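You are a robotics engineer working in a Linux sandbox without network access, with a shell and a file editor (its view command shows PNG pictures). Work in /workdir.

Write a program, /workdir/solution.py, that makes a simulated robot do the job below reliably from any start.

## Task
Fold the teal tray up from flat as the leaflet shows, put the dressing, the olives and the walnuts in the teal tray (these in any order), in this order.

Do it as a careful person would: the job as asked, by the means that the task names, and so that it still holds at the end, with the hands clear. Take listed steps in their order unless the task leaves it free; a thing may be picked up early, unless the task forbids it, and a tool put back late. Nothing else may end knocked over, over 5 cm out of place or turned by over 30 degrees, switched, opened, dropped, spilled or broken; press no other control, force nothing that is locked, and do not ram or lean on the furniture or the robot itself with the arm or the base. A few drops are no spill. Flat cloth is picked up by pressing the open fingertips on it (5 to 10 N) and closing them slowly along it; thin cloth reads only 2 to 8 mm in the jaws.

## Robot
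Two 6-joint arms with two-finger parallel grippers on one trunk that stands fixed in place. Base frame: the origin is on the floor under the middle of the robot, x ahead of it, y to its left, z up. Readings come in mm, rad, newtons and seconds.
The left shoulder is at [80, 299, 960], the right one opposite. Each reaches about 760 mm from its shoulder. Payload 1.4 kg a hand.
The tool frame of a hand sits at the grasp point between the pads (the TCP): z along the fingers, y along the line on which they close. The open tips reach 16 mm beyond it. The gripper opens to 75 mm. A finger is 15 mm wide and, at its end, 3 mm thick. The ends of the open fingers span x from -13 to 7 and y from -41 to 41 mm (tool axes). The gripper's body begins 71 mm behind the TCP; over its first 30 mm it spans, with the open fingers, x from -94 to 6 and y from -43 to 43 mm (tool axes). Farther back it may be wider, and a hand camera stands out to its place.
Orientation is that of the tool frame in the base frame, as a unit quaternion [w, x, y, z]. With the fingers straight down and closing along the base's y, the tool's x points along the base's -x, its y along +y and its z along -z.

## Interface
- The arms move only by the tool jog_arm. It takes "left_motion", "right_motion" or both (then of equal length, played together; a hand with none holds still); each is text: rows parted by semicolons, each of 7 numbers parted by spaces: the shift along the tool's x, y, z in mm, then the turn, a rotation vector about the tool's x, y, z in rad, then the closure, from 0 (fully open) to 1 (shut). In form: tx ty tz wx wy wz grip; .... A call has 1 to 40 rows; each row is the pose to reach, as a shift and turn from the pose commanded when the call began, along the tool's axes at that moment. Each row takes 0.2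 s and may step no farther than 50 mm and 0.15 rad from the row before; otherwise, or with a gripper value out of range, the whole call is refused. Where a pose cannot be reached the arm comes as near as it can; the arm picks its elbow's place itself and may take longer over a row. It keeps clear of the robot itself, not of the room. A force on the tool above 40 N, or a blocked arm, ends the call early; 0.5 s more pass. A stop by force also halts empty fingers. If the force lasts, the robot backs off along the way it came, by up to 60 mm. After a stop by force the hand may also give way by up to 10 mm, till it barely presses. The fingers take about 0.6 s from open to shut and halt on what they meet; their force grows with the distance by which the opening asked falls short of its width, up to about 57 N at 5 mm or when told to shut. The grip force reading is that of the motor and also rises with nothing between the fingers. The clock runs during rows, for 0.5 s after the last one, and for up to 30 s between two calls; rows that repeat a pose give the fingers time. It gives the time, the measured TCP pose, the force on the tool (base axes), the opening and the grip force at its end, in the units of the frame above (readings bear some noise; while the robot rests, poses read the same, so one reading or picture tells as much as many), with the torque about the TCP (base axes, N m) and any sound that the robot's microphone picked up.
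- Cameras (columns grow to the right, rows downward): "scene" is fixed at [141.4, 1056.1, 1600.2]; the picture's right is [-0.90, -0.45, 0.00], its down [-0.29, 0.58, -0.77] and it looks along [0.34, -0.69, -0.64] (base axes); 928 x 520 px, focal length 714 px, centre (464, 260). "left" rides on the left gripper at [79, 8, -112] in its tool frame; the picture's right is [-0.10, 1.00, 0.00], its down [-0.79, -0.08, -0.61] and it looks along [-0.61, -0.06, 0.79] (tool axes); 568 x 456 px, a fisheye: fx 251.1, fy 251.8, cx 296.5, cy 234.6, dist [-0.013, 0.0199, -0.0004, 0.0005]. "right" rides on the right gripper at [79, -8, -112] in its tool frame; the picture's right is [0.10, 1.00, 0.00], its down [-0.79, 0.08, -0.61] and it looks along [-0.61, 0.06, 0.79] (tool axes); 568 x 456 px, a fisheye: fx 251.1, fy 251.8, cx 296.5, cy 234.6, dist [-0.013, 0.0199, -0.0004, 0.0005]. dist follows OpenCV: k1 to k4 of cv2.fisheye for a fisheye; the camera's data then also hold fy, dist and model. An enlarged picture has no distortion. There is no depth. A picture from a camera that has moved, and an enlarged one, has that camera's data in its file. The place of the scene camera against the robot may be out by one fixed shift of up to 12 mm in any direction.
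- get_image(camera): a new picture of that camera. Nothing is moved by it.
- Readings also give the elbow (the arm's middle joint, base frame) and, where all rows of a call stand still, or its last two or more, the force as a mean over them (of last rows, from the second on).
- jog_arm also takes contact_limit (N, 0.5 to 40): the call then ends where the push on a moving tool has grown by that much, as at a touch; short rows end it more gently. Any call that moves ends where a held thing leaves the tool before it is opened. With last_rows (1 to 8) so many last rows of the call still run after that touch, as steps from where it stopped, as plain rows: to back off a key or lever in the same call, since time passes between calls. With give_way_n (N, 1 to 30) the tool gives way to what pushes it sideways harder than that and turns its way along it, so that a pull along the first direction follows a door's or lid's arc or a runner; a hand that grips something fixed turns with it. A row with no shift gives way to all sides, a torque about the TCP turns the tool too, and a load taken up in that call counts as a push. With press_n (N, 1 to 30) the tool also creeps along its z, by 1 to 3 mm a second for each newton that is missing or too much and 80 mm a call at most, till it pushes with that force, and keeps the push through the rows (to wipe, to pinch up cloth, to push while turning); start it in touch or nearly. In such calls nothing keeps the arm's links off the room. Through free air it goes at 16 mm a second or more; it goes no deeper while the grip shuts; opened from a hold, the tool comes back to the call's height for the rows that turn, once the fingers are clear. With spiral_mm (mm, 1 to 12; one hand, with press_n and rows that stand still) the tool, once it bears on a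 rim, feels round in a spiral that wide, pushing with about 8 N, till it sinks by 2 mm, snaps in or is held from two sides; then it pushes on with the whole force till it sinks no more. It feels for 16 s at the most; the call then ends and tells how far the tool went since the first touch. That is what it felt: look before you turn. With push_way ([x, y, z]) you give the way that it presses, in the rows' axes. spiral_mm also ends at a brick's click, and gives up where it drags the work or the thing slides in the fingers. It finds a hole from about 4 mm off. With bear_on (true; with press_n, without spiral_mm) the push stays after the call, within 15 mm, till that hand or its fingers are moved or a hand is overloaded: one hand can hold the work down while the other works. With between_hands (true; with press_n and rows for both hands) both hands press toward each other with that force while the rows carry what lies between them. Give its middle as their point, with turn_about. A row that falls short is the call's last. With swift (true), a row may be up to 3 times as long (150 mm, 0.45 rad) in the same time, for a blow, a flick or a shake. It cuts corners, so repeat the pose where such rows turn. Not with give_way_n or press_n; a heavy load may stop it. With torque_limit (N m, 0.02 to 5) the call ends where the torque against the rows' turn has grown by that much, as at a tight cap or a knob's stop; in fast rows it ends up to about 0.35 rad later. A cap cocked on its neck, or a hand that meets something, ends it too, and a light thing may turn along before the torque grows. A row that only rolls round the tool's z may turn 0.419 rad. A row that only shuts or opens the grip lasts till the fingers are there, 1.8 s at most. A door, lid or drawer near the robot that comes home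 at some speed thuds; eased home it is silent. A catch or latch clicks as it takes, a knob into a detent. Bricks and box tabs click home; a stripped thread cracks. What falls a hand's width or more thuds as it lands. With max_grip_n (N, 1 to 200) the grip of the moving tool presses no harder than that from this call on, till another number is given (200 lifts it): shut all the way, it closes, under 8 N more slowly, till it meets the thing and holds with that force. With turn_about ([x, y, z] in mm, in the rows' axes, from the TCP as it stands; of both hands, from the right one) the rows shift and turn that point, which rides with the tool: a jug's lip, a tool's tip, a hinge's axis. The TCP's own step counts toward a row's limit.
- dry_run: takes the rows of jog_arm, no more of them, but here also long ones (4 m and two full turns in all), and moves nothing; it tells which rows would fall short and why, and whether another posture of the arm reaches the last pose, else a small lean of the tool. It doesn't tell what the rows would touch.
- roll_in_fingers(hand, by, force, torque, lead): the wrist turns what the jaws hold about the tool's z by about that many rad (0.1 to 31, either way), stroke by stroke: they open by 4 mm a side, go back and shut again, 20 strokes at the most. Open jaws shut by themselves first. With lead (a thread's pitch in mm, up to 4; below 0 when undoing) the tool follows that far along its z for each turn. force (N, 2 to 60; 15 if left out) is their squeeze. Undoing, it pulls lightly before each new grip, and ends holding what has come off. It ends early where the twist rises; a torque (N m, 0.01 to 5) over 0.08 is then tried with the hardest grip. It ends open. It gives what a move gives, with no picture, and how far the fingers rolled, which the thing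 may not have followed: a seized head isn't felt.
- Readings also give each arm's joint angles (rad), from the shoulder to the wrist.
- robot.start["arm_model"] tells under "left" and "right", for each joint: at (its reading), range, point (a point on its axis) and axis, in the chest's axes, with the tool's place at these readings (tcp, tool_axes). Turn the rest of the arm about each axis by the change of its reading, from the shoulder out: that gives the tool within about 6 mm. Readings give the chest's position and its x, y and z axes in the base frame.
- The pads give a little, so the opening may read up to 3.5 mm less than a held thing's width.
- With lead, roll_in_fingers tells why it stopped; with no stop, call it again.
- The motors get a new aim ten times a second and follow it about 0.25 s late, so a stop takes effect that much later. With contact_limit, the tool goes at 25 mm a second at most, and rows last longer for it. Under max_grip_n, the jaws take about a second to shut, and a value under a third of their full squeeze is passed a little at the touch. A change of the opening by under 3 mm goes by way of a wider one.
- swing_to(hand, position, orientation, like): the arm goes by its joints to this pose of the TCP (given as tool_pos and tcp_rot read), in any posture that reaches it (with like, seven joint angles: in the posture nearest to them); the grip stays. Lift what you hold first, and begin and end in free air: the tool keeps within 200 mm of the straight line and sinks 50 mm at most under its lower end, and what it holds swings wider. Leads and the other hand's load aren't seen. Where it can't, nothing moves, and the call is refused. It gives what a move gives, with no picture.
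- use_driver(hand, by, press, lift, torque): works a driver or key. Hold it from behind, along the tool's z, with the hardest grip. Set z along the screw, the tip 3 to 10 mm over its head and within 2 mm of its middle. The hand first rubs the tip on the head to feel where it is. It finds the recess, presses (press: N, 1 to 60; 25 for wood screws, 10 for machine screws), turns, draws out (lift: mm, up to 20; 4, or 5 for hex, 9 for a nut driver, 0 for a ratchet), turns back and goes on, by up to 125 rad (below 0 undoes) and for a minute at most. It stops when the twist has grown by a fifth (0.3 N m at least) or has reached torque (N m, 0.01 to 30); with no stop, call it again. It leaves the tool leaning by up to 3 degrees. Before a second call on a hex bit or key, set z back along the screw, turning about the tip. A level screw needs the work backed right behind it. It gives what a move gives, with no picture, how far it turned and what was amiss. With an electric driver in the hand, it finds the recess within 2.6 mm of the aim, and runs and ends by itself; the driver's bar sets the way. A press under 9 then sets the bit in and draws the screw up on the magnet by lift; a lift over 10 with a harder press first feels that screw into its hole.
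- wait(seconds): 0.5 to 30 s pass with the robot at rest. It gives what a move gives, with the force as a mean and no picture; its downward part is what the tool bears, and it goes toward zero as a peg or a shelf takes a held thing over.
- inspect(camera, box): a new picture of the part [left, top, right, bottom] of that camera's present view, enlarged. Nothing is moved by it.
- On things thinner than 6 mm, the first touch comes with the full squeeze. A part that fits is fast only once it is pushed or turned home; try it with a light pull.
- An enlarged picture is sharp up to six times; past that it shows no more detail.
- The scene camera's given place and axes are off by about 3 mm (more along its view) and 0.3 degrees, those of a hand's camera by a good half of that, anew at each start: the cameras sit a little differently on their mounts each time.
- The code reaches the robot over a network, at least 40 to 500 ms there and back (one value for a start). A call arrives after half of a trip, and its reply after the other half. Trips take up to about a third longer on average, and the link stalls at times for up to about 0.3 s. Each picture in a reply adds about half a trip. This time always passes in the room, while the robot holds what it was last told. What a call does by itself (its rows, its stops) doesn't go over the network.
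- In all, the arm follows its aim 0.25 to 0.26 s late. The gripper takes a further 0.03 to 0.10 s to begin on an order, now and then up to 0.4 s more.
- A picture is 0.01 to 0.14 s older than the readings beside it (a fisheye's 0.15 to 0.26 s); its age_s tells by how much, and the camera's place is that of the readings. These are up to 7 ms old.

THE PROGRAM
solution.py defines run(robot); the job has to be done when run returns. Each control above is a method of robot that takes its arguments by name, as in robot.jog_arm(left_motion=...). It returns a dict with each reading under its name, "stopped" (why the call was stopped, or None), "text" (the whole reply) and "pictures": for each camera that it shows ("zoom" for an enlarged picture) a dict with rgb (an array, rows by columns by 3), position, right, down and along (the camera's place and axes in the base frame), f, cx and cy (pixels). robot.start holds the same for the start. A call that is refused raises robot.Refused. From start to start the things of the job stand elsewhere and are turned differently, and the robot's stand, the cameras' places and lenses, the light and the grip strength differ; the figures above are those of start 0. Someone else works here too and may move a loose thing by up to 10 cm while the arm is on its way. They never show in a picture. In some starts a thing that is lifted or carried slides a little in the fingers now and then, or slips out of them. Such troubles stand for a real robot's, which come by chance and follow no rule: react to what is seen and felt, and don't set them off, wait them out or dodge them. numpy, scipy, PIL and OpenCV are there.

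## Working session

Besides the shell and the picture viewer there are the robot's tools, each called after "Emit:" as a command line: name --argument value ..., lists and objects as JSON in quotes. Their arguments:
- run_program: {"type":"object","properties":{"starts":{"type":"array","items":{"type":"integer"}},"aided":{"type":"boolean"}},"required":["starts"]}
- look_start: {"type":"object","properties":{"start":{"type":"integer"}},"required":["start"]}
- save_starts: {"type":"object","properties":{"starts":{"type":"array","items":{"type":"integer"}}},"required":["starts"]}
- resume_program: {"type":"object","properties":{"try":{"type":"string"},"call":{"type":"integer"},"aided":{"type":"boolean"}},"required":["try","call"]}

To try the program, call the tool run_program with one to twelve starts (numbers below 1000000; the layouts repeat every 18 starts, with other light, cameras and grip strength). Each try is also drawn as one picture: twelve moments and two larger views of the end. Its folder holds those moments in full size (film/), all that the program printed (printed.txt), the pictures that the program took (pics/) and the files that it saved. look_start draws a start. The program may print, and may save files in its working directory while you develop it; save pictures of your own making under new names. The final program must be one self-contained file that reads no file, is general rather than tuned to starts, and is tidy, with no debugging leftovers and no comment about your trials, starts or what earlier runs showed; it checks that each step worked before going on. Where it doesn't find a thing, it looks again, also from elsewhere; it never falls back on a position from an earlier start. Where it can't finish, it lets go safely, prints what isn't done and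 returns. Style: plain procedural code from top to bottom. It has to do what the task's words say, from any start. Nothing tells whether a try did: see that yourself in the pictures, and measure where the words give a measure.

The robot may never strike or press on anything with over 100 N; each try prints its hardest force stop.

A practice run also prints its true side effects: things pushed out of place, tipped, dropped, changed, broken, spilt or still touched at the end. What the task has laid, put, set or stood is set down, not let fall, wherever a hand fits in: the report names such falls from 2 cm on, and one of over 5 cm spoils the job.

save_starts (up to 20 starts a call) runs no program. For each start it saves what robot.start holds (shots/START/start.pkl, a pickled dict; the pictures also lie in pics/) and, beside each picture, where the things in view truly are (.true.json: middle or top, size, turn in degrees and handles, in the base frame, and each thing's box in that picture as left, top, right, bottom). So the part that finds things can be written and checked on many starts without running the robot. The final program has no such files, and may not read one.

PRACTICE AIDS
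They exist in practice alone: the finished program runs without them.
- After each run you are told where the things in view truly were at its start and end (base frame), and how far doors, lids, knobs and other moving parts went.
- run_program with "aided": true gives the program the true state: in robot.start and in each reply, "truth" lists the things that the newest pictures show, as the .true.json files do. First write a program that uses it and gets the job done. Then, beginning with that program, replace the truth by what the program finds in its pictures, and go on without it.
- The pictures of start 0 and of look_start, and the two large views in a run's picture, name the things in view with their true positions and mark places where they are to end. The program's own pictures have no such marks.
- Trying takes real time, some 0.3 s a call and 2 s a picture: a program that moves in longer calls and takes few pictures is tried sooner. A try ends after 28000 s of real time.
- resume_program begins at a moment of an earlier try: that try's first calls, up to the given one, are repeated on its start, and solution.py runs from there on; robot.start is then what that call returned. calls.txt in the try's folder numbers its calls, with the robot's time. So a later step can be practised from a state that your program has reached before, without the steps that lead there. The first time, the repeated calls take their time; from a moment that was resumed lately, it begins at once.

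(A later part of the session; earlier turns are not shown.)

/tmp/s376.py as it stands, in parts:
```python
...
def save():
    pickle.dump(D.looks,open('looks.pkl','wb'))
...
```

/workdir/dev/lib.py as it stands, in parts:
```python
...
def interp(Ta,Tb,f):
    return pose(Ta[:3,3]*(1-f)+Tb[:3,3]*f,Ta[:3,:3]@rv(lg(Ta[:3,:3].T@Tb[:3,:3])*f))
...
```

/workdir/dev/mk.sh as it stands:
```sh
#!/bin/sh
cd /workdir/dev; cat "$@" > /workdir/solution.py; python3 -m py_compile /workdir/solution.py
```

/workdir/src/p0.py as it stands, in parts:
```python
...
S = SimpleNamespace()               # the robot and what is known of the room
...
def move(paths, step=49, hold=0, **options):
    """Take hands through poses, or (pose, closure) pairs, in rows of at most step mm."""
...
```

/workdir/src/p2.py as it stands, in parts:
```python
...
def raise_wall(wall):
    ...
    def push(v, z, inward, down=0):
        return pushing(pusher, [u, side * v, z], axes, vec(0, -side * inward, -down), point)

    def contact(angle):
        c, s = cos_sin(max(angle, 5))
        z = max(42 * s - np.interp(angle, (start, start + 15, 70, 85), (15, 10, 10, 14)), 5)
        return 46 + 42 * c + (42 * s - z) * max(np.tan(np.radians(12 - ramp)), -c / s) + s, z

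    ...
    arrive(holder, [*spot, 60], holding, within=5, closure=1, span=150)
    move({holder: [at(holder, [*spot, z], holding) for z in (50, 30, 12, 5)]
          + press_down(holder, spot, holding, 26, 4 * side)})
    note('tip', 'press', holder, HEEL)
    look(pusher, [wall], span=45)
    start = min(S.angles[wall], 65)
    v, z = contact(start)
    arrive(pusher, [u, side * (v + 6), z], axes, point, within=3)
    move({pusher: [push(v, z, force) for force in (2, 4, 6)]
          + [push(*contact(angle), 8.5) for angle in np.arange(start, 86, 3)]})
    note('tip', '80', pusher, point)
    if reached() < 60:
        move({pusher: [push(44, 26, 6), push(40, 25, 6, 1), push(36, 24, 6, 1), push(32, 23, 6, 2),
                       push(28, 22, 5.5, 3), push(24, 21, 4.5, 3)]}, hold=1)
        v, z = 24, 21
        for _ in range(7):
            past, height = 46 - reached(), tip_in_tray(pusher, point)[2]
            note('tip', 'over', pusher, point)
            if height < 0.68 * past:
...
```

Emit:
run_program --starts '[515,512]' --aided true

```text
start 515: the program ran to its end; ended at 934 s after 478 calls; force stops 1, the hardest at 40 N; side effects: none; picture: runs/110_start515/film.png
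truly, at the start (base frame, mm): teal tray middle [461.0, 333.0, 741.0], turned -101.0 degrees; dressing middle [530.0, -128.0, 796.0], turned -132.0 degrees; teal tray inside top [465.0, 332.0, 742.0], turned -101.0 degrees; olives middle [451.0, -142.0, 790.0], turned -124.0 degrees; walnuts middle [372.0, -155.0, 783.0], turned -116.0 degrees; teal tray front wall middle [395.0, 346.0, 741.0], turned to -0.0 degrees (shut 90.0, open 0.0); teal tray right front ear middle [373.0, 226.0, 741.0], turned to 0.0 degrees (shut 90.0, open 0.0); teal tray right outer wall middle [436.0, 209.0, 741.0], turned to 0.0 degrees (shut 90.0, open 0.0); teal tray right wall top middle [432.0, 186.0, 741.0], turned to -0.0 degrees (shut 90.0, open 0.0); teal tray right inner wall middle [427.0, 164.0, 741.0], turned to -0.0 degrees (shut 90.0, open 0.0); teal tray back wall middle [527.0, 320.0, 741.0], turned to -0.0 degrees (shut 90.0, open 0.0); teal tray right back ear middle [501.0, 200.0, 741.0], turned to 0.0 degrees (shut 90.0, open 0.0); teal tray left front ear middle [421.0, 466.0, 741.0], turned to 0.0 degrees (shut 90.0, open 0.0); teal tray left outer wall middle [486.0, 458.0, 741.0], turned to 0.0 degrees (shut 90.0, open 0.0); teal tray left wall top middle [491.0, 481.0, 741.0], turned to -0.0 degrees (shut 90.0, open 0.0); teal tray left back ear middle [549.0, 440.0, 741.0], turned to 0.0 degrees (shut 90.0, open 0.0)
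truly, at the end (base frame, mm): teal tray middle [366.0, 145.0, 741.0], turned -104.0 degrees; dressing middle [357.0, 83.0, 786.0], turned -85.0 degrees; teal tray inside top [370.0, 144.0, 742.0], turned -104.0 degrees; olives middle [370.0, 153.0, 780.0], turned -78.0 degrees; walnuts middle [383.0, 209.0, 773.0], turned -84.0 degrees; teal tray left wall top middle [392.0, 246.0, 783.0], turned to 88.0 degrees (shut 90.0, open 0.0); teal tray left outer wall middle [392.0, 248.0, 762.0], turned to 89.3 degrees (shut 90.0, open 0.0); teal tray left inner wall middle [391.0, 243.0, 763.0], turned to 91.0 degrees (shut 90.0, open 0.0); prep board middle [451.0, -142.0, 746.0], turned -80.0 degrees; teal tray right wall top middle [341.0, 45.0, 783.0], turned to 90.7 degrees (shut 90.0, open 0.0); teal tray right outer wall middle [340.0, 42.0, 762.0], turned to 89.3 degrees (shut 90.0, open 0.0); teal tray right inner wall middle [341.0, 47.0, 763.0], turned to 88.3 degrees (shut 90.0, open 0.0); teal tray front wall middle [322.0, 156.0, 762.0], turned to 90.1 degrees (shut 90.0, open 0.0); teal tray back wall middle [411.0, 134.0, 762.0], turned to 89.8 degrees (shut 90.0, open 0.0)
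truly, parts that move: teal tray front wall turns from 90 (shut) to 0 (open) degrees: -0 at the start, -0 to 146.9 on the way, 90.1 at the end; teal tray right front ear turns from 90 (shut) to 0 (open) degrees: 0 at the start, -22.9 to 149.9 on the way, 89.4 at the end; teal tray right outer wall turns from 90 (shut) to 0 (open) degrees: 0 at the start, -0.1 to 90.6 on the way, 89.3 at the end; teal tray right wall top turns from 90 (shut) to 0 (open) degrees: -0 at the start, -0 to 101.7 on the way, 90.7 at the end; teal tray right inner wall turns from 90 (shut) to 0 (open) degrees: -0 at the start, -0 to 99.4 on the way, 88.3 at the end; teal tray back wall turns from 90 (shut) to 0 (open) degrees: -0 at the start, -0 to 144.9 on the way, 89.8 at the end; teal tray right back ear turns from 90 (shut) to 0 (open) degrees: 0 at the start, -16.6 to 164.8 on the way, 89.3 at the end; teal tray left front ear turns from 90 (shut) to 0 (open) degrees: 0 at the start, -22.9 to 166.5 on the way, 89.4 at the end

start 512: the program ran to its end; ended at 1068 s after 491 calls; force stops 0; side effects: none; picture: runs/110_start512/film.png
truly, at the start (base frame, mm): teal tray middle [460.0, 258.0, 741.0], turned -109.0 degrees; dressing middle [440.0, -151.0, 796.0], turned 12.0 degrees; teal tray inside top [463.0, 257.0, 742.0], turned -109.0 degrees; olives middle [512.0, -186.0, 790.0], turned 20.0 degrees; walnuts middle [584.0, -220.0, 783.0], turned 28.0 degrees; teal tray right front ear middle [358.0, 164.0, 741.0], turned to 0.0 degrees (shut 90.0, open 0.0); teal tray right outer wall middle [418.0, 138.0, 741.0], turned to 0.0 degrees (shut 90.0, open 0.0); teal tray right wall top middle [410.0, 116.0, 741.0], turned to -0.0 degrees (shut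 90.0, open 0.0); teal tray right inner wall middle [403.0, 95.0, 741.0], turned to -0.0 degrees (shut 90.0, open 0.0); teal tray front wall middle [396.0, 280.0, 741.0], turned to -0.0 degrees (shut 90.0, open 0.0); teal tray right back ear middle [481.0, 121.0, 741.0], turned to 0.0 degrees (shut 90.0, open 0.0); teal tray back wall middle [523.0, 236.0, 741.0], turned to -0.0 degrees (shut 90.0, open 0.0); teal tray left front ear middle [438.0, 396.0, 741.0], turned to 0.0 degrees (shut 90.0, open 0.0); prep board middle [512.0, -186.0, 746.0], turned 64.0 degrees; teal tray left outer wall middle [501.0, 378.0, 741.0], turned to 0.0 degrees (shut 90.0, open 0.0); teal tray left wall top middle [509.0, 400.0, 741.0], turned to -0.0 degrees (shut 90.0, open 0.0)
truly, at the end (base frame, mm): teal tray middle [377.0, 144.0, 741.0], turned -101.0 degrees; dressing middle [399.0, 208.0, 786.0], turned 59.0 degrees; teal tray inside top [381.0, 143.0, 742.0], turned -101.0 degrees; olives middle [384.0, 156.0, 780.0], turned 74.0 degrees; walnuts middle [366.0, 89.0, 773.0], turned 87.0 degrees; teal tray left wall top middle [397.0, 246.0, 783.0], turned to 89.1 degrees (shut 90.0, open 0.0); teal tray left outer wall middle [397.0, 248.0, 762.0], turned to 89.3 degrees (shut 90.0, open 0.0); teal tray left inner wall middle [397.0, 243.0, 763.0], turned to 89.9 degrees (shut 90.0, open 0.0); teal tray right wall top middle [357.0, 42.0, 783.0], turned to 87.6 degrees (shut 90.0, open 0.0); teal tray right outer wall middle [357.0, 40.0, 762.0], turned to 89.3 degrees (shut 90.0, open 0.0); teal tray right inner wall middle [358.0, 45.0, 763.0], turned to 91.4 degrees (shut 90.0, open 0.0); teal tray right back ear middle [384.0, 37.0, 761.0], turned to 89.3 degrees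 (shut 90.0, open 0.0); prep board middle [512.0, -186.0, 746.0], turned 64.0 degrees; teal tray front wall middle [332.0, 153.0, 762.0], turned to 89.7 degrees (shut 90.0, open 0.0); teal tray back wall middle [423.0, 135.0, 762.0], turned to 88.6 degrees (shut 90.0, open 0.0)
truly, parts that move: teal tray right front ear turns from 90 (shut) to 0 (open) degrees: 0 at the start, -19 to 145.9 on the way, 89.3 at the end; teal tray right outer wall turns from 90 (shut) to 0 (open) degrees: 0 at the start, -0.1 to 90.8 on the way, 89.3 at the end; teal tray right wall top turns from 90 (shut) to 0 (open) degrees: -0 at the start, -0 to 100.2 on the way, 87.6 at the end; teal tray right inner wall turns from 90 (shut) to 0 (open) degrees: -0 at the start, -0 to 107.2 on the way, 91.4 at the end; teal tray front wall turns from 90 (shut) to 0 (open) degrees: -0 at the start, -0.1 to 145.6 on the way, 89.7 at the end; teal tray right back ear turns from 90 (shut) to 0 (open) degrees: 0 at the start, -18.8 to 172 on the way, 89.3 at the end; teal tray back wall turns from 90 (shut) to 0 (open) degrees: -0 at the start, -0 to 145.5 on the way, 88.6 at the end; teal tray left front ear turns from 90 (shut) to 0 (open) degrees: 0 at the start, -19 to 172 on the way, 89.3 at the end
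```

```bash
cd /workdir && grep -n "STEP" runs/110_start515/log.txt | cut -c1-170; echo; grep -n "STEP" runs/110_start512/log.txt | cut -c1-170; echo; awk '/STEP .*wall/{c++} c>=2 && c<6' runs/110_start515/log.txt | cut -c1-150 | head -70
```

```text
35:64 108s STEP ('wall', -1) est W 29 0 |0 0 o0 t0 i0 |0 0 o0 t0 i0 TRUE (405 148 y91 t0) W 31 1
46:88 145s STEP ('wall', 1) est W 39 22 |0 0 o0 t0 i0 |0 0 o0 t0 i0 TRUE (404 148 y90 t0) W 38 24
56:106 181s STEP ('wall', -1) est W 88 23 |-3 0 o0 t0 i0 |-3 0 o0 t0 i0 TRUE (405 150 y90 t0) W 86 24
66:124 219s STEP ('wall', 1) est W 86 87 |-3 -7 o0 t0 i0 |-3 -7 o0 t0 i0 TRUE (405 150 y91 t0) W 86 87 |-3 -9 o0 t0 i-0 |-3 -9 o0 t1 i-0
82:163 292s STEP ('ear', 1, 1) est W 90 89 |-2 95 o0 t0 i0 |-3 -7 o0 t0 i0 TRUE (368 137 y77 t0) W 85 87 |-3 94 o0 t0 i-0 |-3 -9 o0 t1 i-0
92:191 342s STEP ('ear', 1, -1) est W 88 88 |85 95 o0 t0 i0 |-3 -7 o0 t0 i0 TRUE (372 134 y77 t0) W 86 87 |84 93 o0 t0 i-0 |-3 -9 o0 t1 i-0
108:235 433s STEP ('ear', 1, 1) est W 91 87 |-7 95 o0 t0 i0 |95 85 o0 t0 i0 TRUE (364 138 y77 t0) W 87 86 |-9 93 o1 t1 i-0 |93 84 o0 t0 i-0
116:259 479s STEP ('ear', 1, -1) est W 89 88 |80 95 o0 t0 i0 |95 85 o0 t0 i0 TRUE (370 137 y76 t0) W 87 86 |84 92 o1 t1 i-0 |93 84 o0 t0 i-0
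125:285 528s STEP ('ear', 1, -1) est W 89 87 |80 95 o0 t0 i0 |95 85 o0 t0 i0 TRUE (371 136 y77 t0) W 87 86 |88 93 o0 t1 i-0 |93 84 o0 t0 i-0
133:309 574s STEP ('ear', 1, -1) est W 89 87 |85 95 o0 t0 i0 |95 85 o0 t0 i0 TRUE (375 136 y77 t0) W 87 86 |88 93 o0 t1 i-0 |93 84 o0 t0 i-0
153:361 684s STEP ('outer', 1) est W 90 92 |85 95 o91 t90 i90 |95 85 o0 t0 i0 TRUE (377 141 y77 t0) W 87 90 |89 89 o89 t91 i88 |93 84 o1 t0 i-0
178:427 824s STEP ('outer', 1) est W 93 92 |85 95 o93 t90 i90 |95 85 o91 t90 i90 TRUE (366 144 y76 t0) W 90 90 |89 89 o89 t88 i91 |89 89 o89 t91 i88

29:55 109s STEP ('wall', -1) est W 29 -0 |0 0 o0 t0 i0 |0 0 o0 t0 i0 TRUE (413 144 y93 t0) W 31 0
40:79 153s STEP ('wall', 1) est W 38 21 |0 0 o0 t0 i0 |0 0 o0 t0 i0 TRUE (412 144 y93 t0) W 38 23
53:102 200s STEP ('wall', -1) est W 89 24 |-6 0 o0 t0 i0 |-6 0 o0 t0 i0 TRUE (413 145 y93 t0) W 86 23
66:126 250s STEP ('wall', 1) est W 88 87 |-6 -7 o0 t0 i0 |-6 -7 o0 t0 i0 TRUE (414 145 y94 t0) W 86 86
85:171 340s STEP ('ear', 1, 1) est W 91 87 |-4 95 o0 t0 i0 |-6 -7 o0 t0 i0 TRUE (373 137 y79 t0) W 86 86 |-6 98 o1 t0 i-0 |-6 -7 o0 t1 i-0
94:197 395s STEP ('ear', 1, -1) est W 88 87 |80 95 o0 t0 i0 |-6 -7 o0 t0 i0 TRUE (373 136 y79 t0) W 87 86 |82 98 o0 t0 i-0 |-6 -7 o0 t1 i-0
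104:225 453s STEP ('ear', 1, -1) est W 88 87 |80 95 o0 t0 i0 |-6 -7 o0 t0 i0 TRUE (375 134 y79 t0) W 87 86 |82 98 o0 t0 i-0 |-6 -7 o0 t0 i-0
114:253 510s STEP ('ear', 1, -1) est W 88 86 |80 95 o0 t0 i0 |-6 -7 o0 t0 i0 TRUE (379 133 y79 t0) W 87 85 |82 98 o0 t0 i-0 |-6 -7 o0 t0 i-0
131:299 616s STEP ('ear', 1, 1) est W 96 87 |-3 95 o0 t0 i0 |95 80 o0 t0 i0 TRUE (377 138 y78 t0) W 86 87 |-7 98 o1 t0 i-0 |98 81 o0 t0 i-0
141:327 673s STEP ('ear', 1, -1) est W 89 87 |85 95 o0 t0 i0 |95 80 o0 t0 i0 TRUE (377 137 y77 t0) W 87 87 |82 98 o1 t0 i-0 |98 81 o0 t0 i-0
159:374 786s STEP ('outer', 1) est W 89 92 |85 95 o92 t90 i90 |95 80 o0 t0 i0 TRUE (374 138 y76 t0) W 86 90 |89 89 o89 t88 i91 |98 81 o0 t0 i-0
184:440 942s STEP ('outer', 1) est W 93 92 |80 95 o96 t90 i90 |95 85 o92 t90 i90 TRUE (377 143 y79 t0) W 89 90 |89 89 o89 t89 i90 |89 89 o89 t88 i91

88 145s STEP ('wall', 1) est W 39 22 |0 0 o0 t0 i0 |0 0 o0 t0 i0 TRUE (404 148 y90 t0) W 38 24
91 149s    look r 151 0.98  d2 [-18.  17.  62.] [0. 2.] 
92 152s    press r [-25.  16.  -4.] c [-58.  22. -29.] F [-1.  3. 20.] g 0.0 
93 152s    look l 58 0.97  d1 [  73. -112.   67.] [0. 3.] w-=39/38
95 155s    look l 38 0.99  d1 [ 56. -88.  10.] [0. 3.] 
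96 159s    80 l [ 55. -37.  24.] c [ 54. -18.  26.] F [ 2. -6.  1.] g 0.0 
97 162s    over l [ 55. -24.  19.] c [57. -3. 17.] F [ 1. -5. -0.] g 0.0 
98 163s    over l [ 56. -21.  15.] c [60. -1.  8.] F [ 1. -4.  8.] g 0.0 
99 171s    top l [ 56. -21.  14.] c [60. -1.  8.] F [ 2. -3.  8.] g 0.0 
106 181s    look l 136 0.98  d1 [71.  1. 85.] [-0.  3.] w-=88/86 w+=23/24 e+-=-3/-3
106 181s STEP ('wall', -1) est W 88 23 |-3 0 o0 t0 i0 |-3 0 o0 t0 i0 TRUE (405 150 y90 t0) W 86 24
109 185s    look l 100 0.98  d4 [ 23. -19.  61.] [0. 3.] 
110 188s    press l [ 21. -10.  -1.] c [ 43.  18. -18.] F [ 0. -3. 21.] g 0.0 
111 188s    look r 98 0.98  d3 [-77. 103.  61.] [-0.  2.] w+=23/24
113 190s    look r 80 0.97  d2 [-56.  92.   5.] [-0.  2.] 
114 196s    80 r [-57.  33.  34.] c [-55.  23.  42.] F [-1.  4.  0.] g 0.0 
115 198s    over r [-56.  16.  24.] c [-61.  14.  21.] F [-2.  5.  2.] g 0.0 
116 201s    over r [-56.  14.  18.] c [-67.  19.   8.] F [-2.  2.  7.] g 0.0 
117 209s    top r [-56.  13.  18.] c [-67.  19.   8.] F [-0.  2.  5.] g 0.0 
124 219s    look l 132 0.97  d4 [65.  2. 85.] [0. 3.] w-=86/86 w+=87/87 e++=-7/-9
124 219s STEP ('wall', 1) est W 86 87 |-3 -7 o0 t0 i0 |-3 -7 o0 t0 i0 TRUE (405 150 y91 t0) W 86 87 |-3 -9 o0 t0 i-0 |-3 -9 o0 t1 i-0
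125 223s mark bring [-41. -14.  -0.] -13.538393532548909 (405 150 y91 t0) W 86 87 |-3 -9 o0 t0 i-0 |-3 -9 o0 t1 i-0
127 226s    look l 103 0.98  d11 [13. 42. 69.] [0. 3.] 
129 228s    look l 108 0.98  d1 [ 9. 47. 64.] [1. 5.] 
131 232s    pinch l [-2. 47. 13.] c [-0. 47. 13.] F [-1. -2.  1.] g 1.0 
133 236s    carried l [-4. 87. 14.] c [-2. 87. 13.] F [ 0. -0.  1.] g 1.0 
137 241s    look l 113 0.98  d2 [ -3.  -0. 100.] [1. 5.] 
137 241s mark bring [ 3. 10.  0.] -0.05528751415890554 (365 138 y77 t0) W 86 87 |-3 -9 o0 t0 i-0 |-3 -9 o0 t1 i-0
139 244s    look l 120 0.98  d15 [60.  1. 82.] [2. 3.] w-=88/86 w+=89/87 e++=-7/-9 e+-=-2/-3 e-+=-7/-9 e--=-3/-3
141 248s    look r 144 0.97  d15 [-84.  -1.  78.] [-0.  2.] 
145 256s    look r 120 0.97  d2 [-34.  47.  60.] [0. 2.] 
147 260s    pinch r [-29.  46.  12.] c [-30.  46.  13.] F [ 1. -1.  2.] g 1.0 
150 264s    look l 77 0.95  d6 [135.  87.  51.] [0. 3.] 
152 266s    look l 85 0.95  d2 [136.  82.  54.] [1. 3.] 
154 277s    ear l [72. 26. 10.] c [72. 28. 10.] F [ 0. -2. -1.] g 0.0 
162 292s    look l 136 0.98  d9 [63. -2. 84.] [0. 3.] w-=90/85 w+=89/87 e++=85/94
163 292s STEP ('ear', 1, 1) est W 90 89 |-2 95 o0 t0 i0 |-3 -7 o0 t0 i0 TRUE (368 137 y77 t0) W 85 87 |-3 94 o0 t0 i-0 |-3 -9 o0 t1 i-0
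167 300s    look r 173 0.97  d9 [-30. -39.  63.] [-1.  2.] 
169 302s    look r 157 0.97  d4 [-41. -45.  60.] [0. 3.] 
171 304s    look r 185 0.96  d5 [-34. -51.  63.] [1. 2.] 
173 306s    look r 170 0.97  d3 [-38. -43.  62.] [1. 3.] 
175 310s    pinch r [-28. -45.  15.] c [-30. -46.  13.] F [-2.  2.  1.] g 1.0 
178 314s    look l 102 0.98  d12 [139. -66.  45.] [-1.  5.] 
180 316s    look l 117 0.98  d1 [135. -66.  51.] [0. 5.] 
182 327s    ear l [ 71. -28.  10.] c [ 72. -28.  10.] F [-0.  1. -0.] g 0.0 
190 342s    look l 146 0.97  d13 [64.  6. 96.] [0. 5.] w-=88/86 w+=88/87 e+-=84/84
191 342s STEP ('ear', 1, -1) est W 88 88 |85 95 o0 t0 i0 |-3 -7 o0 t0 i0 TRUE (372 134 y77 t0) W 86 87 |84 93 o0 t0 i-0 |-3 -9 o0 t1 i-0
192 346s mark bring [-9.  2. -0.] 180.31860488630645 (372 134 y77 t0) W 86 87 |84 93 o0 t0 i-0 |-3 -9 o0 t1 i-0
194 349s    look l 94 0.97  d16 [-10.  44.  67.] [0. 3.] 
196 351s    look l 99 0.98  d1 [-24.  47.  66.] [1. 4.] 
198 355s    pinch l [-30.  47.  12.] c [-30.  47.  13.] F [-0.  0.  1.] g 1.0 
202 368s    carried l [ 32. -36.  15.] c [ 31. -37.  13.] F [-0.  2.  8.] g 1.0 
206 373s    look l 100 0.97  d4 [-1.  1. 97.] [2. 4.] 
206 373s mark bring [ 7. 13. -0.] 0.4366435771966053 (361 136 y77 t0) W 86 87 |84 93 o0 t0 i-0 |-3 -9 o1 t1 i-0
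211 385s    look l 133 0.97  d15 [56.  1. 87.] [0. 3.] w-=91/87 w+=87/86 e++=-1/-3 e+-=-7/-9
213 390s    look r 171 0.96  d14 [-83.  -2.  83.] [-1.  2.] 
217 398s    look r 148 0.96  d4 [-37.  48.  59.] [-1.  2.] 
219 401s    pinch r [-31.  48.  13.] c [-30.  47.  13.] F [0. 0. 1.] g 1.0 
222 405s    look l 79 0.95  d5 [132.  86.  53.] [-1.  5.] 
224 407s    look l 89 0.95  d2 [134.  78.  56.] [1. 3.] 
226 418s    ear l [72. 26. 10.] c [72. 28. 10.] F [ 0. -1.  0.] g 0.0 
234 433s    look l 153 0.98  d6 [65. -2. 84.] [1. 3.] w-=91/87 w+=87/86 e++=86/93
235 433s STEP ('ear', 1, 1) est W 91 87 |-7 95 o0 t0 i0 |95 85 o0 t0 i0 TRUE (364 138 y77 t0) W 87 86 |-9 93 o1 t1 i-0 |93 84 o0 t0 i-0
239 442s    look r 179 0.96  d5 [-32. -41.  64.] [-1.  2.] 
241 444s    look r 182 0.96  d0 [-37. -44.  60.] [0. 2.] 
243 448s    pinch r [-30. -46.  14.] c [-30. -46.  13.] F [-1.  0. -1.] g 1.0 
246 452s    look l 87 0.98  d11 [137. -65.  44.] [-1.  4.] 
248 454s    look l 80 0.98  d2 [134. -70.  51.] [-0.  5.] 
250 465s    ear l [ 73. -28.  10.] c [ 72. -28.  10.] F [-0.  1.  1.] g 0.0 
258 479s    look l 171 0.97  d15 [66.  4. 97.] [0. 6.] w-=89/87 w+=88/86 e+-=87/84
```

```bash
cd /workdir && python -c "
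from PIL import Image
import glob
n=['138_left','141_left','143_right','145_right','158_left','162_left','164_right','166_right','178_left','185_right','188_right','200_left']
ims=[Image.open('runs/109_start515/pics/%s.png'%k).resize((426,342)) for k in n]
W=Image.new('RGB',(426*4,342*3))
for i,m in enumerate(ims): W.paste(m,(426*(i%4),342*(i//4)))
W.save('/tmp/m.png')"; ls runs/109_start515/film runs/109_start515; sed -n 112,130p runs/109_start515/calls.txt | cut -c1-200
```

```text
runs/109_start515:
calls.txt
film
film.png
pics
printed.txt
solution.py

runs/109_start515/film:
00_0s.png
01_25s.png
02_50s.png
03_75s.png
04_99s.png
05_125s.png
06_158s.png
07_202s.png
08_253s.png
09_321s.png
10_398s.png
11_488s.png
112 189.1 s jog_arm
113 190.7 s jog_arm
114 190.9 s get_image
115 193.4 s jog_arm
116 193.6 s get_image
117 195.7 s jog_arm
118 195.8 s get_image
119 201.5 s jog_arm
120 203.6 s jog_arm
121 205.8 s jog_arm
122 213.5 s wait
123 214.8 s jog_arm
124 216.2 s jog_arm
125 218.3 s jog_arm
126 220.0 s jog_arm
127 222.0 s jog_arm
128 223.5 s jog_arm
129 223.6 s get_image
130 226.2 s jog_arm
```

View /tmp/m.png

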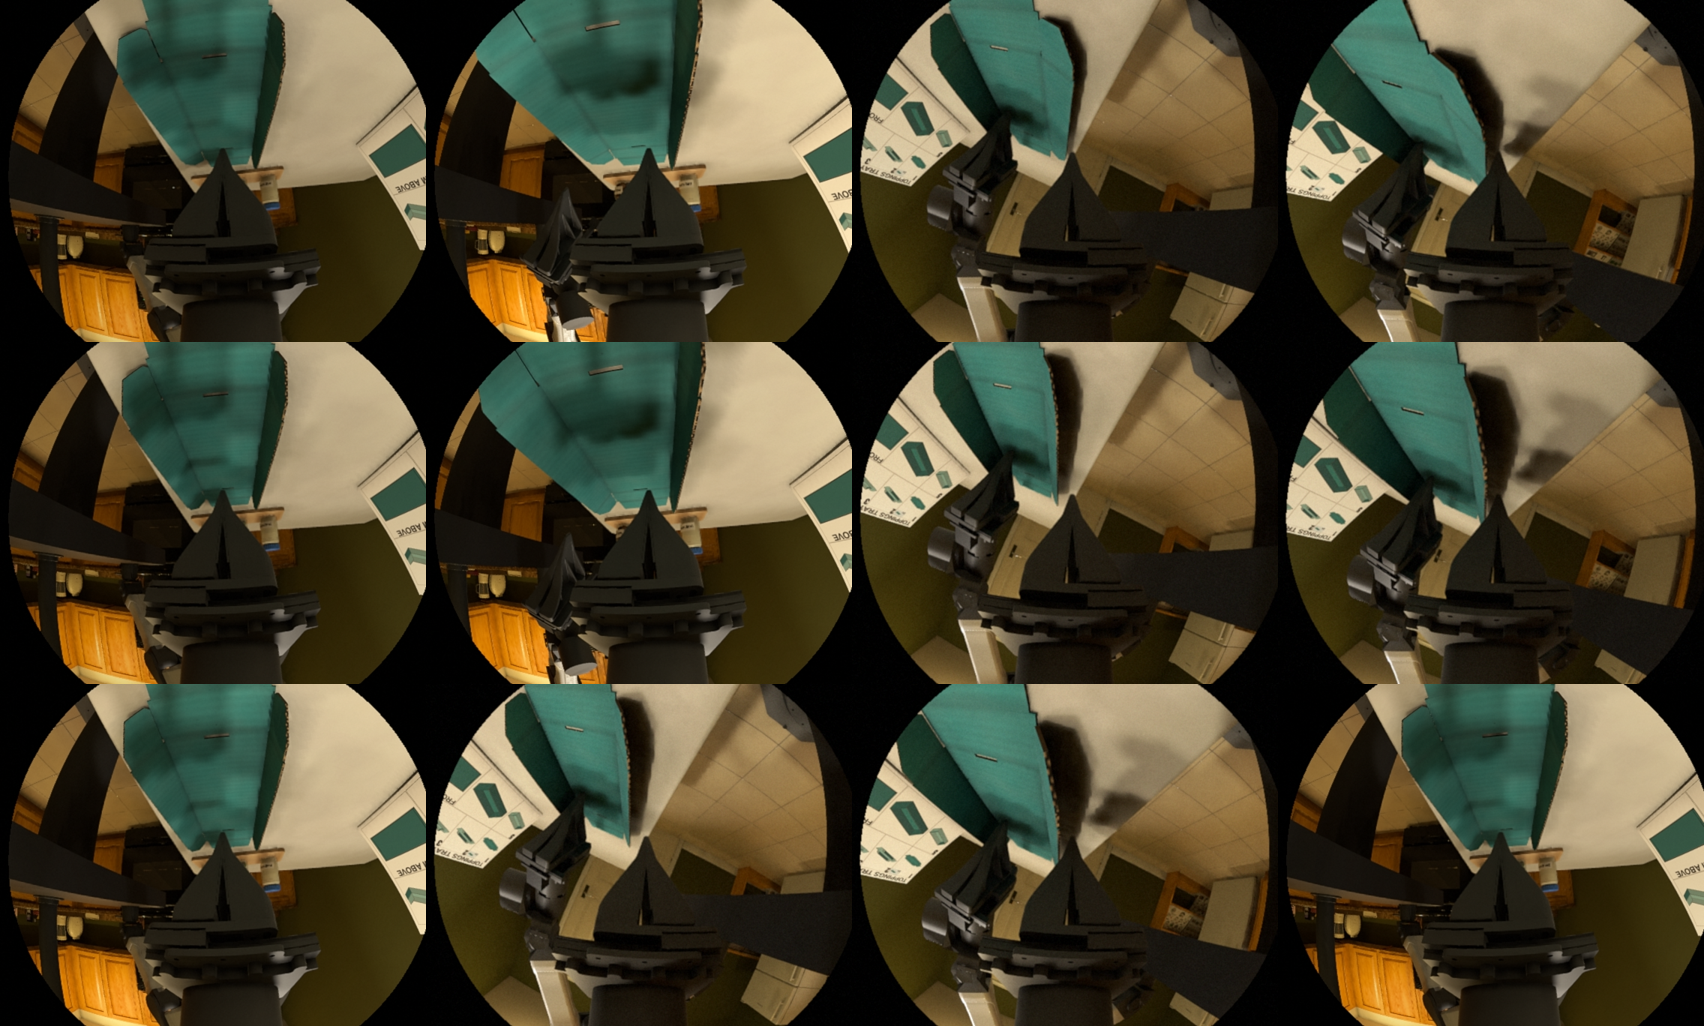

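```bash
cd /workdir && cat src/p9.py; cat src/mk.sh; ls src; sed -n '/^def at(/,/^def look/p' src/p1.py; grep -h " 80 r" runs/10[0-8]_*/log.txt runs/110*/log.txt | awk '{$1="";$2="";print}' | cut -c1-80 | head -60
```

```text
# ------------------------------------------------------------------- the job

def begin(robot):
    S.robot, S.reading, S.clicks, S.stops = robot, robot.start, 0, 0
    chest = np.array(robot.start['chest position'])
    S.arm = {hand: read_arm(robot.start['arm_model'][hand], chest) for hand in HANDS}
    S.skew = {hand: np.zeros(3) for hand in HANDS}
    S.command = {hand: measured(hand) for hand in HANDS}
    S.closure = dict.fromkeys(HANDS, 0.0)
    S.angles = dict.fromkeys(WALLS + EARS + FLAPS, 0.0)
    S.folded, S.waiting = False, list(JARS)


def give_up(failure):
    """Say what is left undone, put a held jar back and take both hands away."""
    left = ['folding the tray'] * (not S.folded) + ['putting in the ' + name for name in S.waiting]
    print('Not done: %s (%s)' % (', '.join(left), failure))
    if holding_jar():
        lower_jar(S.grasp, S.grasp)
        release_jar()
    for hand in HANDS:
        let_go(hand)


def run(robot):
    begin(robot)
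    try:
        find_blank()
        x = max(S.edge + 107, 345)
        y = clear_of_jars(x, survey_jars())
        note('goal', S.edge, x, y)
        fold_long_walls(on_table(x, y, 93))
        fold_ends(on_table(max(S.edge + 70, 360), y, 78))
        S.folded = True
        fill_tray()
    except (RuntimeError, robot.Refused) as failure:
        give_up(failure)
#!/bin/sh
cd /workdir/src; cat "$@" > /workdir/solution.py; python3 -m py_compile /workdir/solution.py; python3 -m pyflakes /workdir/solution.py 2>/dev/null
b.sh
dbg.py
final.sh
mk.sh
mkl.py
mkr.py
off.py
p0.py
p1.py
p2.py
p3.py
p4.py
p9.py
t_ear.py
t_edge.py
t_held.py
t_jar.py
t_jar2.py
t_jar3.py
t_level.py
t_lid.py
t_look.py
t_start.py
t_tip.py
unused.py
vl.py
x1.py
def at(hand, position, axes, point=HEEL):
    """The tool pose that puts a tool point at a position in the tray's frame."""
    return S.tray[hand] @ placed(position, axes, point)


def pushing(hand, position, axes, force, point=HEEL):
    return loaded(hand, at(hand, position, axes, point), S.tray[hand][:3, :3] @ force, point)


def tip_in_tray(hand, point=HEEL):
    return apply(inv(S.tray[hand]) @ measured(hand), point)


def holding_jar():
    return S.closure['right'] == 1 and 38 < finger_gap('right') < 54


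def mask_held_jar(view):
    """Take what the jar in the right hand covers out of the search for the tray."""
    rim = apply(measured('right'), HOLD) + circle(JAR_RADIUS + 5)
    ends = np.r_[rim + [0, 0, GRASP], rim - [0, 0, JARS[S.held] - GRASP + 6]]
    for image in (view.teal, view.light, view.rgb):
        cv2.fillConvexPoly(image, cv2.convexHull(project(view, ends).astype(np.int32)), 0)


def quality(fit):
    return fit.overlap + fit.edges / 1000


def well_seen(fit, least_overlap=0.9):
    return (fit.edges >= 35 and fit.overlap > least_overlap
            and fit.tray[2, 2] > 0.975 and abs(fit.tray[2, 3] - TABLE) < 35)


def look(hand, free=(), span=0):
  80 r [-57. 37. 34.] c [-55. 23. 42.] F [-3. 6. 1.] g 0.0
  80 r [-58. 35. 34.] c [-56. 22. 44.] F [-3. 5. 1.] g 0.0
  80 r [-58. 35. 36.] c [-56. 23. 44.] F [-3. 5. 0.] g 0.0
  80 r [-59. 37. 35.] c [-56. 23. 43.] F [-3. 5. -0.] g 0.0
  80 r [-56. 37. 33.] c [-55. 24. 41.] F [-0. 5. 0.] g 0.0
  80 r [-54. 34. 37.] c [-54. 21. 42.] F [-2. 4. 0.] g 0.0
  80 r [-57. 33. 34.] c [-55. 23. 42.] F [-1. 4. 0.] g 0.0
```

```bash
cd /workdir && cat src/mkr.py; cat src/mkl.py | head -30; grep -h " 80 r" runs/*/log.txt | sed 's/.*80 r \[//; s/\].*//' | tr -d '.' | awk '{print $3}' | sort -n | uniq -c; grep -h " 80 l" runs/*/log.txt | sed 's/.*80 l \[//; s/\].*//' | tr -d '.' | awk '{print $3}' | sort -n | uniq -c; ls runs/110_start515/*.pkl
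```

```text
#!/usr/bin/env python3
# mkr.py rundir call "code"  -> solution.py that resumes from that state
import sys,base64,subprocess,os
d,call,code=sys.argv[1:4]
parts=[f for f in('p0.py','p1.py','p2.py','p3.py','p4.py','p9.py','dbg.py') if os.path.exists('/workdir/src/'+f)]
subprocess.run(['/workdir/src/mk.sh',*parts])
b=base64.b64encode(open('/workdir/runs/%s/state_%s.pkl'%(d,call),'rb').read()).decode()
open('/workdir/solution.py','a').write('''
def run(robot):
    import base64
    S.stops=S.attempt=0; S.least_overlap=0.9; S.folded=False; S.waiting=list(JARS); S.skew={h:np.zeros(3) for h in HANDS}; vars(S).update(pickle.loads(base64.b64decode(%r)))
    S.robot,S.reading=robot,robot.start; D.truth=robot.start.get('truth'); D.calls=%s
    if 'left_tool_pos' not in S.reading: dwell(0.5)
    try: exec(%r,globals())
    except RuntimeError as e: log('FAILED',e); print('Not done:',e)
    finally: save()
'''%(b,call,code))
#!/usr/bin/env python3
# mkl.py rundir statecall call code : resume with the estimates of the last left look before the call
import sys,pickle,subprocess,numpy as np
d,sc,lc,code=sys.argv[1:5]
L=[l for l in pickle.load(open('/workdir/runs/%s/looks.pkl'%d,'rb')) if l['call']<=int(lc)]
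l=[x for x in L if x['hand']=='left'][-1]; r=[x for x in L if x['hand']=='right'][-1]
R=l['pose'][:3,:3]@np.array([l['lens'][k] for k in('right','down','along')])
pre='''
D.calls=%s
tool=np.array(%r); ft=np.array(%r); S.angles=%r
S.tray['right']=np.array(%r)
tip,tilt=apply(tool,TIP),np.cross(ft[:3,2],[0,0,1])
S.skew['left']=rot_z(-azimuth_to('left',tip))@(rotation_vector(np.array(%r))+tilt)
S.tray['left']=turned_about(tip,rotation(tilt))@ft
S.command={h:measured(h) for h in HANDS}
S.closure={h:(1 if finger_gap(h)<8 else 1-finger_gap(h)/75) for h in HANDS}
'''%(lc,l['tool'].tolist(),l['fit']['tray'].tolist(),{k:float(v) for k,v in l['fit']['angles'].items()},r['fit']['tray'].tolist(),R.tolist())
subprocess.run(['python3','mkr.py',d,sc,pre+code])
      1 2
      2 3
      2 5
      1 6
      1 16
      1 17
      1 18
      1 19
      1 28
      3 29
      3 30
      3 31
      6 32
     14 33
     18 34
     16 35
      4 36
      1 37
      1 38
      1 40
      2 24
      9 25
     22 26
     25 27
      9 28
      1 29
runs/110_start515/looks.pkl
runs/110_start515/state_106.pkl
runs/110_start515/state_124.pkl
runs/110_start515/state_125.pkl
runs/110_start515/state_137.pkl
runs/110_start515/state_16.pkl
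runs/110_start515/state_163.pkl
runs/110_start515/state_191.pkl
runs/110_start515/state_192.pkl
runs/110_start515/state_206.pkl
runs/110_start515/state_235.pkl
runs/110_start515/state_25.pkl
runs/110_start515/state_259.pkl
runs/110_start515/state_285.pkl
runs/110_start515/state_309.pkl
runs/110_start515/state_310.pkl
runs/110_start515/state_361.pkl
runs/110_start515/state_362.pkl
runs/110_start515/state_376.pkl
runs/110_start515/state_39.pkl
runs/110_start515/state_427.pkl
runs/110_start515/state_432.pkl
runs/110_start515/state_447.pkl
runs/110_start515/state_462.pkl
runs/110_start515/state_5.pkl
runs/110_start515/state_64.pkl
runs/110_start515/state_88.pkl
```

```bash
cd /workdir/src && python3 mkr.py 110_start515 106 "
S.command={h:measured(h) for h in HANDS}
look('left',WALLS,span=100); look('right',span=100); watch('left',WALLS)
VERBOSE=True
raise_wall(NEAR); note('step','',NEAR)
"
```

```text
(no output)
```

Emit:
resume_program --try "109_start515" --call 129 --aided true

```text
start 515: the program ran to its end; ended at 264 s after 29 calls; force stops 0; side effects: none; picture: runs/111_start515/film.png
truly, at the start (base frame, mm): teal tray middle [461.0, 333.0, 741.0], turned -101.0 degrees; dressing middle [530.0, -128.0, 796.0], turned -132.0 degrees; teal tray inside top [465.0, 332.0, 742.0], turned -101.0 degrees; olives middle [451.0, -142.0, 790.0], turned -124.0 degrees; walnuts middle [372.0, -155.0, 783.0], turned -116.0 degrees; teal tray front wall middle [395.0, 346.0, 741.0], turned to -0.0 degrees (shut 90.0, open 0.0); teal tray right front ear middle [373.0, 226.0, 741.0], turned to 0.0 degrees (shut 90.0, open 0.0); teal tray right outer wall middle [436.0, 209.0, 741.0], turned to 0.0 degrees (shut 90.0, open 0.0); teal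 tray right wall top middle [432.0, 186.0, 741.0], turned to -0.0 degrees (shut 90.0, open 0.0); teal tray right inner wall middle [427.0, 164.0, 741.0], turned to -0.0 degrees (shut 90.0, open 0.0); teal tray back wall middle [527.0, 320.0, 741.0], turned to -0.0 degrees (shut 90.0, open 0.0); teal tray right back ear middle [501.0, 200.0, 741.0], turned to 0.0 degrees (shut 90.0, open 0.0); teal tray left front ear middle [421.0, 466.0, 741.0], turned to 0.0 degrees (shut 90.0, open 0.0); teal tray left outer wall middle [486.0, 458.0, 741.0], turned to 0.0 degrees (shut 90.0, open 0.0); teal tray left wall top middle [491.0, 481.0, 741.0], turned to -0.0 degrees (shut 90.0, open 0.0); teal tray left back ear middle [549.0, 440.0, 741.0], turned to 0.0 degrees (shut 90.0, open 0.0)
truly, at the end (base frame, mm): teal tray middle [408.0, 142.0, 741.0], turned -85.0 degrees; dressing middle [530.0, -128.0, 796.0], turned -132.0 degrees; teal tray inside top [412.0, 142.0, 742.0], turned -85.0 degrees; olives middle [451.0, -142.0, 790.0], turned -124.0 degrees; teal tray left back ear middle [446.0, 268.0, 760.0], turned to -0.8 degrees (shut 90.0, open 0.0); teal tray left outer wall middle [398.0, 268.0, 741.0], turned to 0.0 degrees (shut 90.0, open 0.0); teal tray right back ear middle [466.0, 24.0, 760.0], turned to -0.8 degrees (shut 90.0, open 0.0); teal tray left front ear middle [339.0, 259.0, 755.0], turned to 0.4 degrees (shut 90.0, open 0.0); teal tray right outer wall middle [419.0, 15.0, 741.0], turned to 0.1 degrees (shut 90.0, open 0.0); teal tray right front ear middle [360.0, 15.0, 755.0], turned to 0.4 degrees (shut 90.0, open 0.0); teal tray back wall middle [456.0, 146.0, 762.0], turned to 85.5 degrees (shut 90.0, open 0.0); teal tray left wall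 top middle [396.0, 291.0, 741.0], turned to 0.4 degrees (shut 90.0, open 0.0); teal tray front wall middle [348.0, 137.0, 756.0], turned to 46.9 degrees (shut 90.0, open 0.0); teal tray right wall top middle [421.0, -8.0, 741.0], turned to 0.5 degrees (shut 90.0, open 0.0); teal tray left inner wall middle [394.0, 314.0, 741.0], turned to -0.0 degrees (shut 90.0, open 0.0); teal tray right inner wall middle [423.0, -31.0, 741.0], turned to -0.0 degrees (shut 90.0, open 0.0)
truly, parts that move: teal tray front wall turns from 90 (shut) to 0 (open) degrees: -0 at the start, -0 to 110.3 on the way, 46.9 at the end; teal tray right front ear turns from 90 (shut) to 0 (open) degrees: 0 at the start, 0 to 0.5 on the way, 0.4 at the end; teal tray right outer wall turns from 90 (shut) to 0 (open) degrees: 0 at the start, -0.1 to 0.9 on the way, 0.1 at the end; teal tray right wall top turns from 90 (shut) to 0 (open) degrees: -0 at the start, -0 to 0.5 on the way, 0.5 at the end; teal tray right inner wall turns from 90 (shut) to 0 (open) degrees: -0 at the start, -0 to -0 on the way, -0 at the end; teal tray back wall turns from 90 (shut) to 0 (open) degrees: -0 at the start, -0 to 143.7 on the way, 85.5 at the end; teal tray right back ear turns from 90 (shut) to 0 (open) degrees: 0 at the start, -13.1 to 0.5 on the way, -0.8 at the end; teal tray left front ear turns from 90 (shut) to 0 (open) degrees: 0 at the start, 0 to 0.5 on the way, 0.4 at the end
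```

```bash
cd /workdir && cut -c1-170 runs/111_start515/log.txt; ls runs/111_start515/pics | grep png | tr '\n' ' '
```

```text
107 224s    look l 164 0.98  d9 [68.  1. 86.] [0. 3.] w-=85/86 w+=47/49
108 224s    look r 150 0.98  d9 [-66.   1.  91.] [-0.  2.] 
110 226s    look l 167 0.98  d0 [70. -1. 85.] [1. 3.] w-=85/86 w+=48/49
113 230s    look l 118 0.98  d4 [ 25. -17.  57.] [0. 3.] 
115 232s    look l 118 0.98  d0 [ 20. -17.  61.] [0. 3.] 
117 235s    press l [ 23. -10.  -1.] c [ 45.  19. -19.] F [ 2. -4. 22.] g 0.0 (409 143 y95 t0) W 86 49
118 235s    look r 90 0.97  d5 [-76. 105.  62.] [-1.  2.] w+=53/49
120 237s    look r 81 0.98  d2 [-55.  78.  15.] [0. 3.] 
122 241s    80 r [-56.  27.  44.] c [-55.  23.  44.] F [-1.  2.  0.] g 0.0 (408 143 y95 t0) W 86 54
124 243s    over r [-60.  14.  25.] c [-60.  14.  22.] F [-0.  2.  0.] g 0.0 (408 142 y95 t0) W 86 54
126 246s    over r [-65.  20.  11.] c [-66.  20.   9.] F [-1.  1.  0.] g 0.0 (408 142 y95 t0) W 86 54
128 254s    top r [-65.  20.  11.] c [-66.  20.   9.] F [-1.  1.  1.] g 0.0 (408 142 y95 t0) W 86 54
135 264s    look l 168 0.97  d3 [67.  0. 86.] [0. 3.] w-=84/86 w+=49/47 e++=-0/0
135 264s STEP ('wall', 1) est W 84 49 |-3 -0 o0 t0 i0 |-3 -0 o0 t0 i0 TRUE (408 142 y95 t0) W 86 47
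159_left.png 160_left.png 161_right.png 164_left.png 167_left.png 169_left.png 171_left.png 172_right.png 174_right.png 177_right.png 179_right.png 181_right.png 184_right.png 191_left.png 
```

```bash
cd /workdir/src && cat > /tmp/e.py <<'E'
def sub(f,old,new):
    p='/workdir/src/'+f; s=open(p).read(); assert s.count(old)==1,(s.count(old),old); open(p,'w').write(s.replace(old,new))
E
python3 - <<'E'
exec(open('/tmp/e.py').read())
sub('p2.py','''    move({pusher: [push(v, z, force) for force in (2, 4, 6)]
          + [push(*contact(angle), 8.5) for angle in np.arange(start, 86, 3)]})
''','''    down = 3.5 * (side > 0) + min(S.attempt, 2)                 # keeps the tip from riding over the rim
    move({pusher: [push(v, z, force) for force in (2, 4, 6)]
          + [push(*contact(angle), 8.5, np.interp(angle, (35, 70), (0, down))) for angle in np.arange(start, 86, 3)]})
''')
sub('p2.py','np.interp(angle, (start, start + 15, 70, 85), (15, 10, 10, 14))','np.interp(angle, (start, min(start + 15, 69), 70, 85), (15, 10, 10, 14))')
E
python3 mkr.py 110_start515 106 "
S.command={h:measured(h) for h in HANDS}
look('left',WALLS,span=100); look('right',span=100); watch('left',WALLS)
VERBOSE=True; S.attempt=int(S.angles[NEAR]>35)
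raise_wall(NEAR); note('step','',NEAR)
"
```

```text
(no output)
```

Emit:
resume_program --try "109_start515" --call 129 --aided true

```text
start 515: the program ran to its end; ended at 265 s after 29 calls; force stops 0; side effects: none; picture: runs/112_start515/film.png
truly, at the start (base frame, mm): teal tray middle [461.0, 333.0, 741.0], turned -101.0 degrees; dressing middle [530.0, -128.0, 796.0], turned -132.0 degrees; teal tray inside top [465.0, 332.0, 742.0], turned -101.0 degrees; olives middle [451.0, -142.0, 790.0], turned -124.0 degrees; walnuts middle [372.0, -155.0, 783.0], turned -116.0 degrees; teal tray front wall middle [395.0, 346.0, 741.0], turned to -0.0 degrees (shut 90.0, open 0.0); teal tray right front ear middle [373.0, 226.0, 741.0], turned to 0.0 degrees (shut 90.0, open 0.0); teal tray right outer wall middle [436.0, 209.0, 741.0], turned to 0.0 degrees (shut 90.0, open 0.0); teal tray right wall top middle [432.0, 186.0, 741.0], turned to -0.0 degrees (shut 90.0, open 0.0); teal tray right inner wall middle [427.0, 164.0, 741.0], turned to -0.0 degrees (shut 90.0, open 0.0); teal tray back wall middle [527.0, 320.0, 741.0], turned to -0.0 degrees (shut 90.0, open 0.0); teal tray right back ear middle [501.0, 200.0, 741.0], turned to 0.0 degrees (shut 90.0, open 0.0); teal tray left front ear middle [421.0, 466.0, 741.0], turned to 0.0 degrees (shut 90.0, open 0.0); teal tray left outer wall middle [486.0, 458.0, 741.0], turned to 0.0 degrees (shut 90.0, open 0.0); teal tray left wall top middle [491.0, 481.0, 741.0], turned to -0.0 degrees (shut 90.0, open 0.0); teal tray left back ear middle [549.0, 440.0, 741.0], turned to 0.0 degrees (shut 90.0, open 0.0)
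truly, at the end (base frame, mm): teal tray middle [408.0, 142.0, 741.0], turned -85.0 degrees; dressing middle [530.0, -128.0, 796.0], turned -132.0 degrees; teal tray inside top [412.0, 143.0, 742.0], turned -85.0 degrees; olives middle [451.0, -142.0, 790.0], turned -124.0 degrees; teal tray left front ear middle [348.0, 260.0, 760.0], turned to -10.9 degrees (shut 90.0, open 0.0); teal tray left back ear middle [446.0, 268.0, 760.0], turned to -0.8 degrees (shut 90.0, open 0.0); teal tray right back ear middle [466.0, 24.0, 760.0], turned to -0.8 degrees (shut 90.0, open 0.0); teal tray right front ear middle [369.0, 16.0, 760.0], turned to -10.9 degrees (shut 90.0, open 0.0); teal tray left outer wall middle [398.0, 269.0, 741.0], turned to 0.0 degrees (shut 90.0, open 0.0); teal tray front wall middle [362.0, 138.0, 762.0], turned to 87.7 degrees (shut 90.0, open 0.0); teal tray right outer wall middle [419.0, 16.0, 741.0], turned to 0.0 degrees (shut 90.0, open 0.0); teal tray back wall middle [456.0, 146.0, 762.0], turned to 85.5 degrees (shut 90.0, open 0.0); teal tray left wall top middle [396.0, 292.0, 741.0], turned to 0.4 degrees (shut 90.0, open 0.0); teal tray right wall top middle [421.0, -7.0, 741.0], turned to 0.5 degrees (shut 90.0, open 0.0); teal tray left inner wall middle [394.0, 315.0, 741.0], turned to -0.0 degrees (shut 90.0, open 0.0); teal tray right inner wall middle [423.0, -30.0, 741.0], turned to -0.0 degrees (shut 90.0, open 0.0)
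truly, parts that move: teal tray front wall turns from 90 (shut) to 0 (open) degrees: -0 at the start, -0 to 147.7 on the way, 87.7 at the end; teal tray right front ear turns from 90 (shut) to 0 (open) degrees: 0 at the start, -25.2 to 0.4 on the way, -10.9 at the end; teal tray right outer wall turns from 90 (shut) to 0 (open) degrees: 0 at the start, 0 to 0.1 on the way, 0 at the end; teal tray right wall top turns from 90 (shut) to 0 (open) degrees: -0 at the start, -0 to 0.5 on the way, 0.5 at the end; teal tray right inner wall turns from 90 (shut) to 0 (open) degrees: -0 at the start, -0 to -0 on the way, -0 at the end; teal tray back wall turns from 90 (shut) to 0 (open) degrees: -0 at the start, -0 to 85.5 on the way, 85.5 at the end; teal tray right back ear turns from 90 (shut) to 0 (open) degrees: 0 at the start, -0.8 to 0 on the way, -0.8 at the end; teal tray left front ear turns from 90 (shut) to 0 (open) degrees: 0 at the start, -25.2 to 0.4 on the way, -10.9 at the end
```

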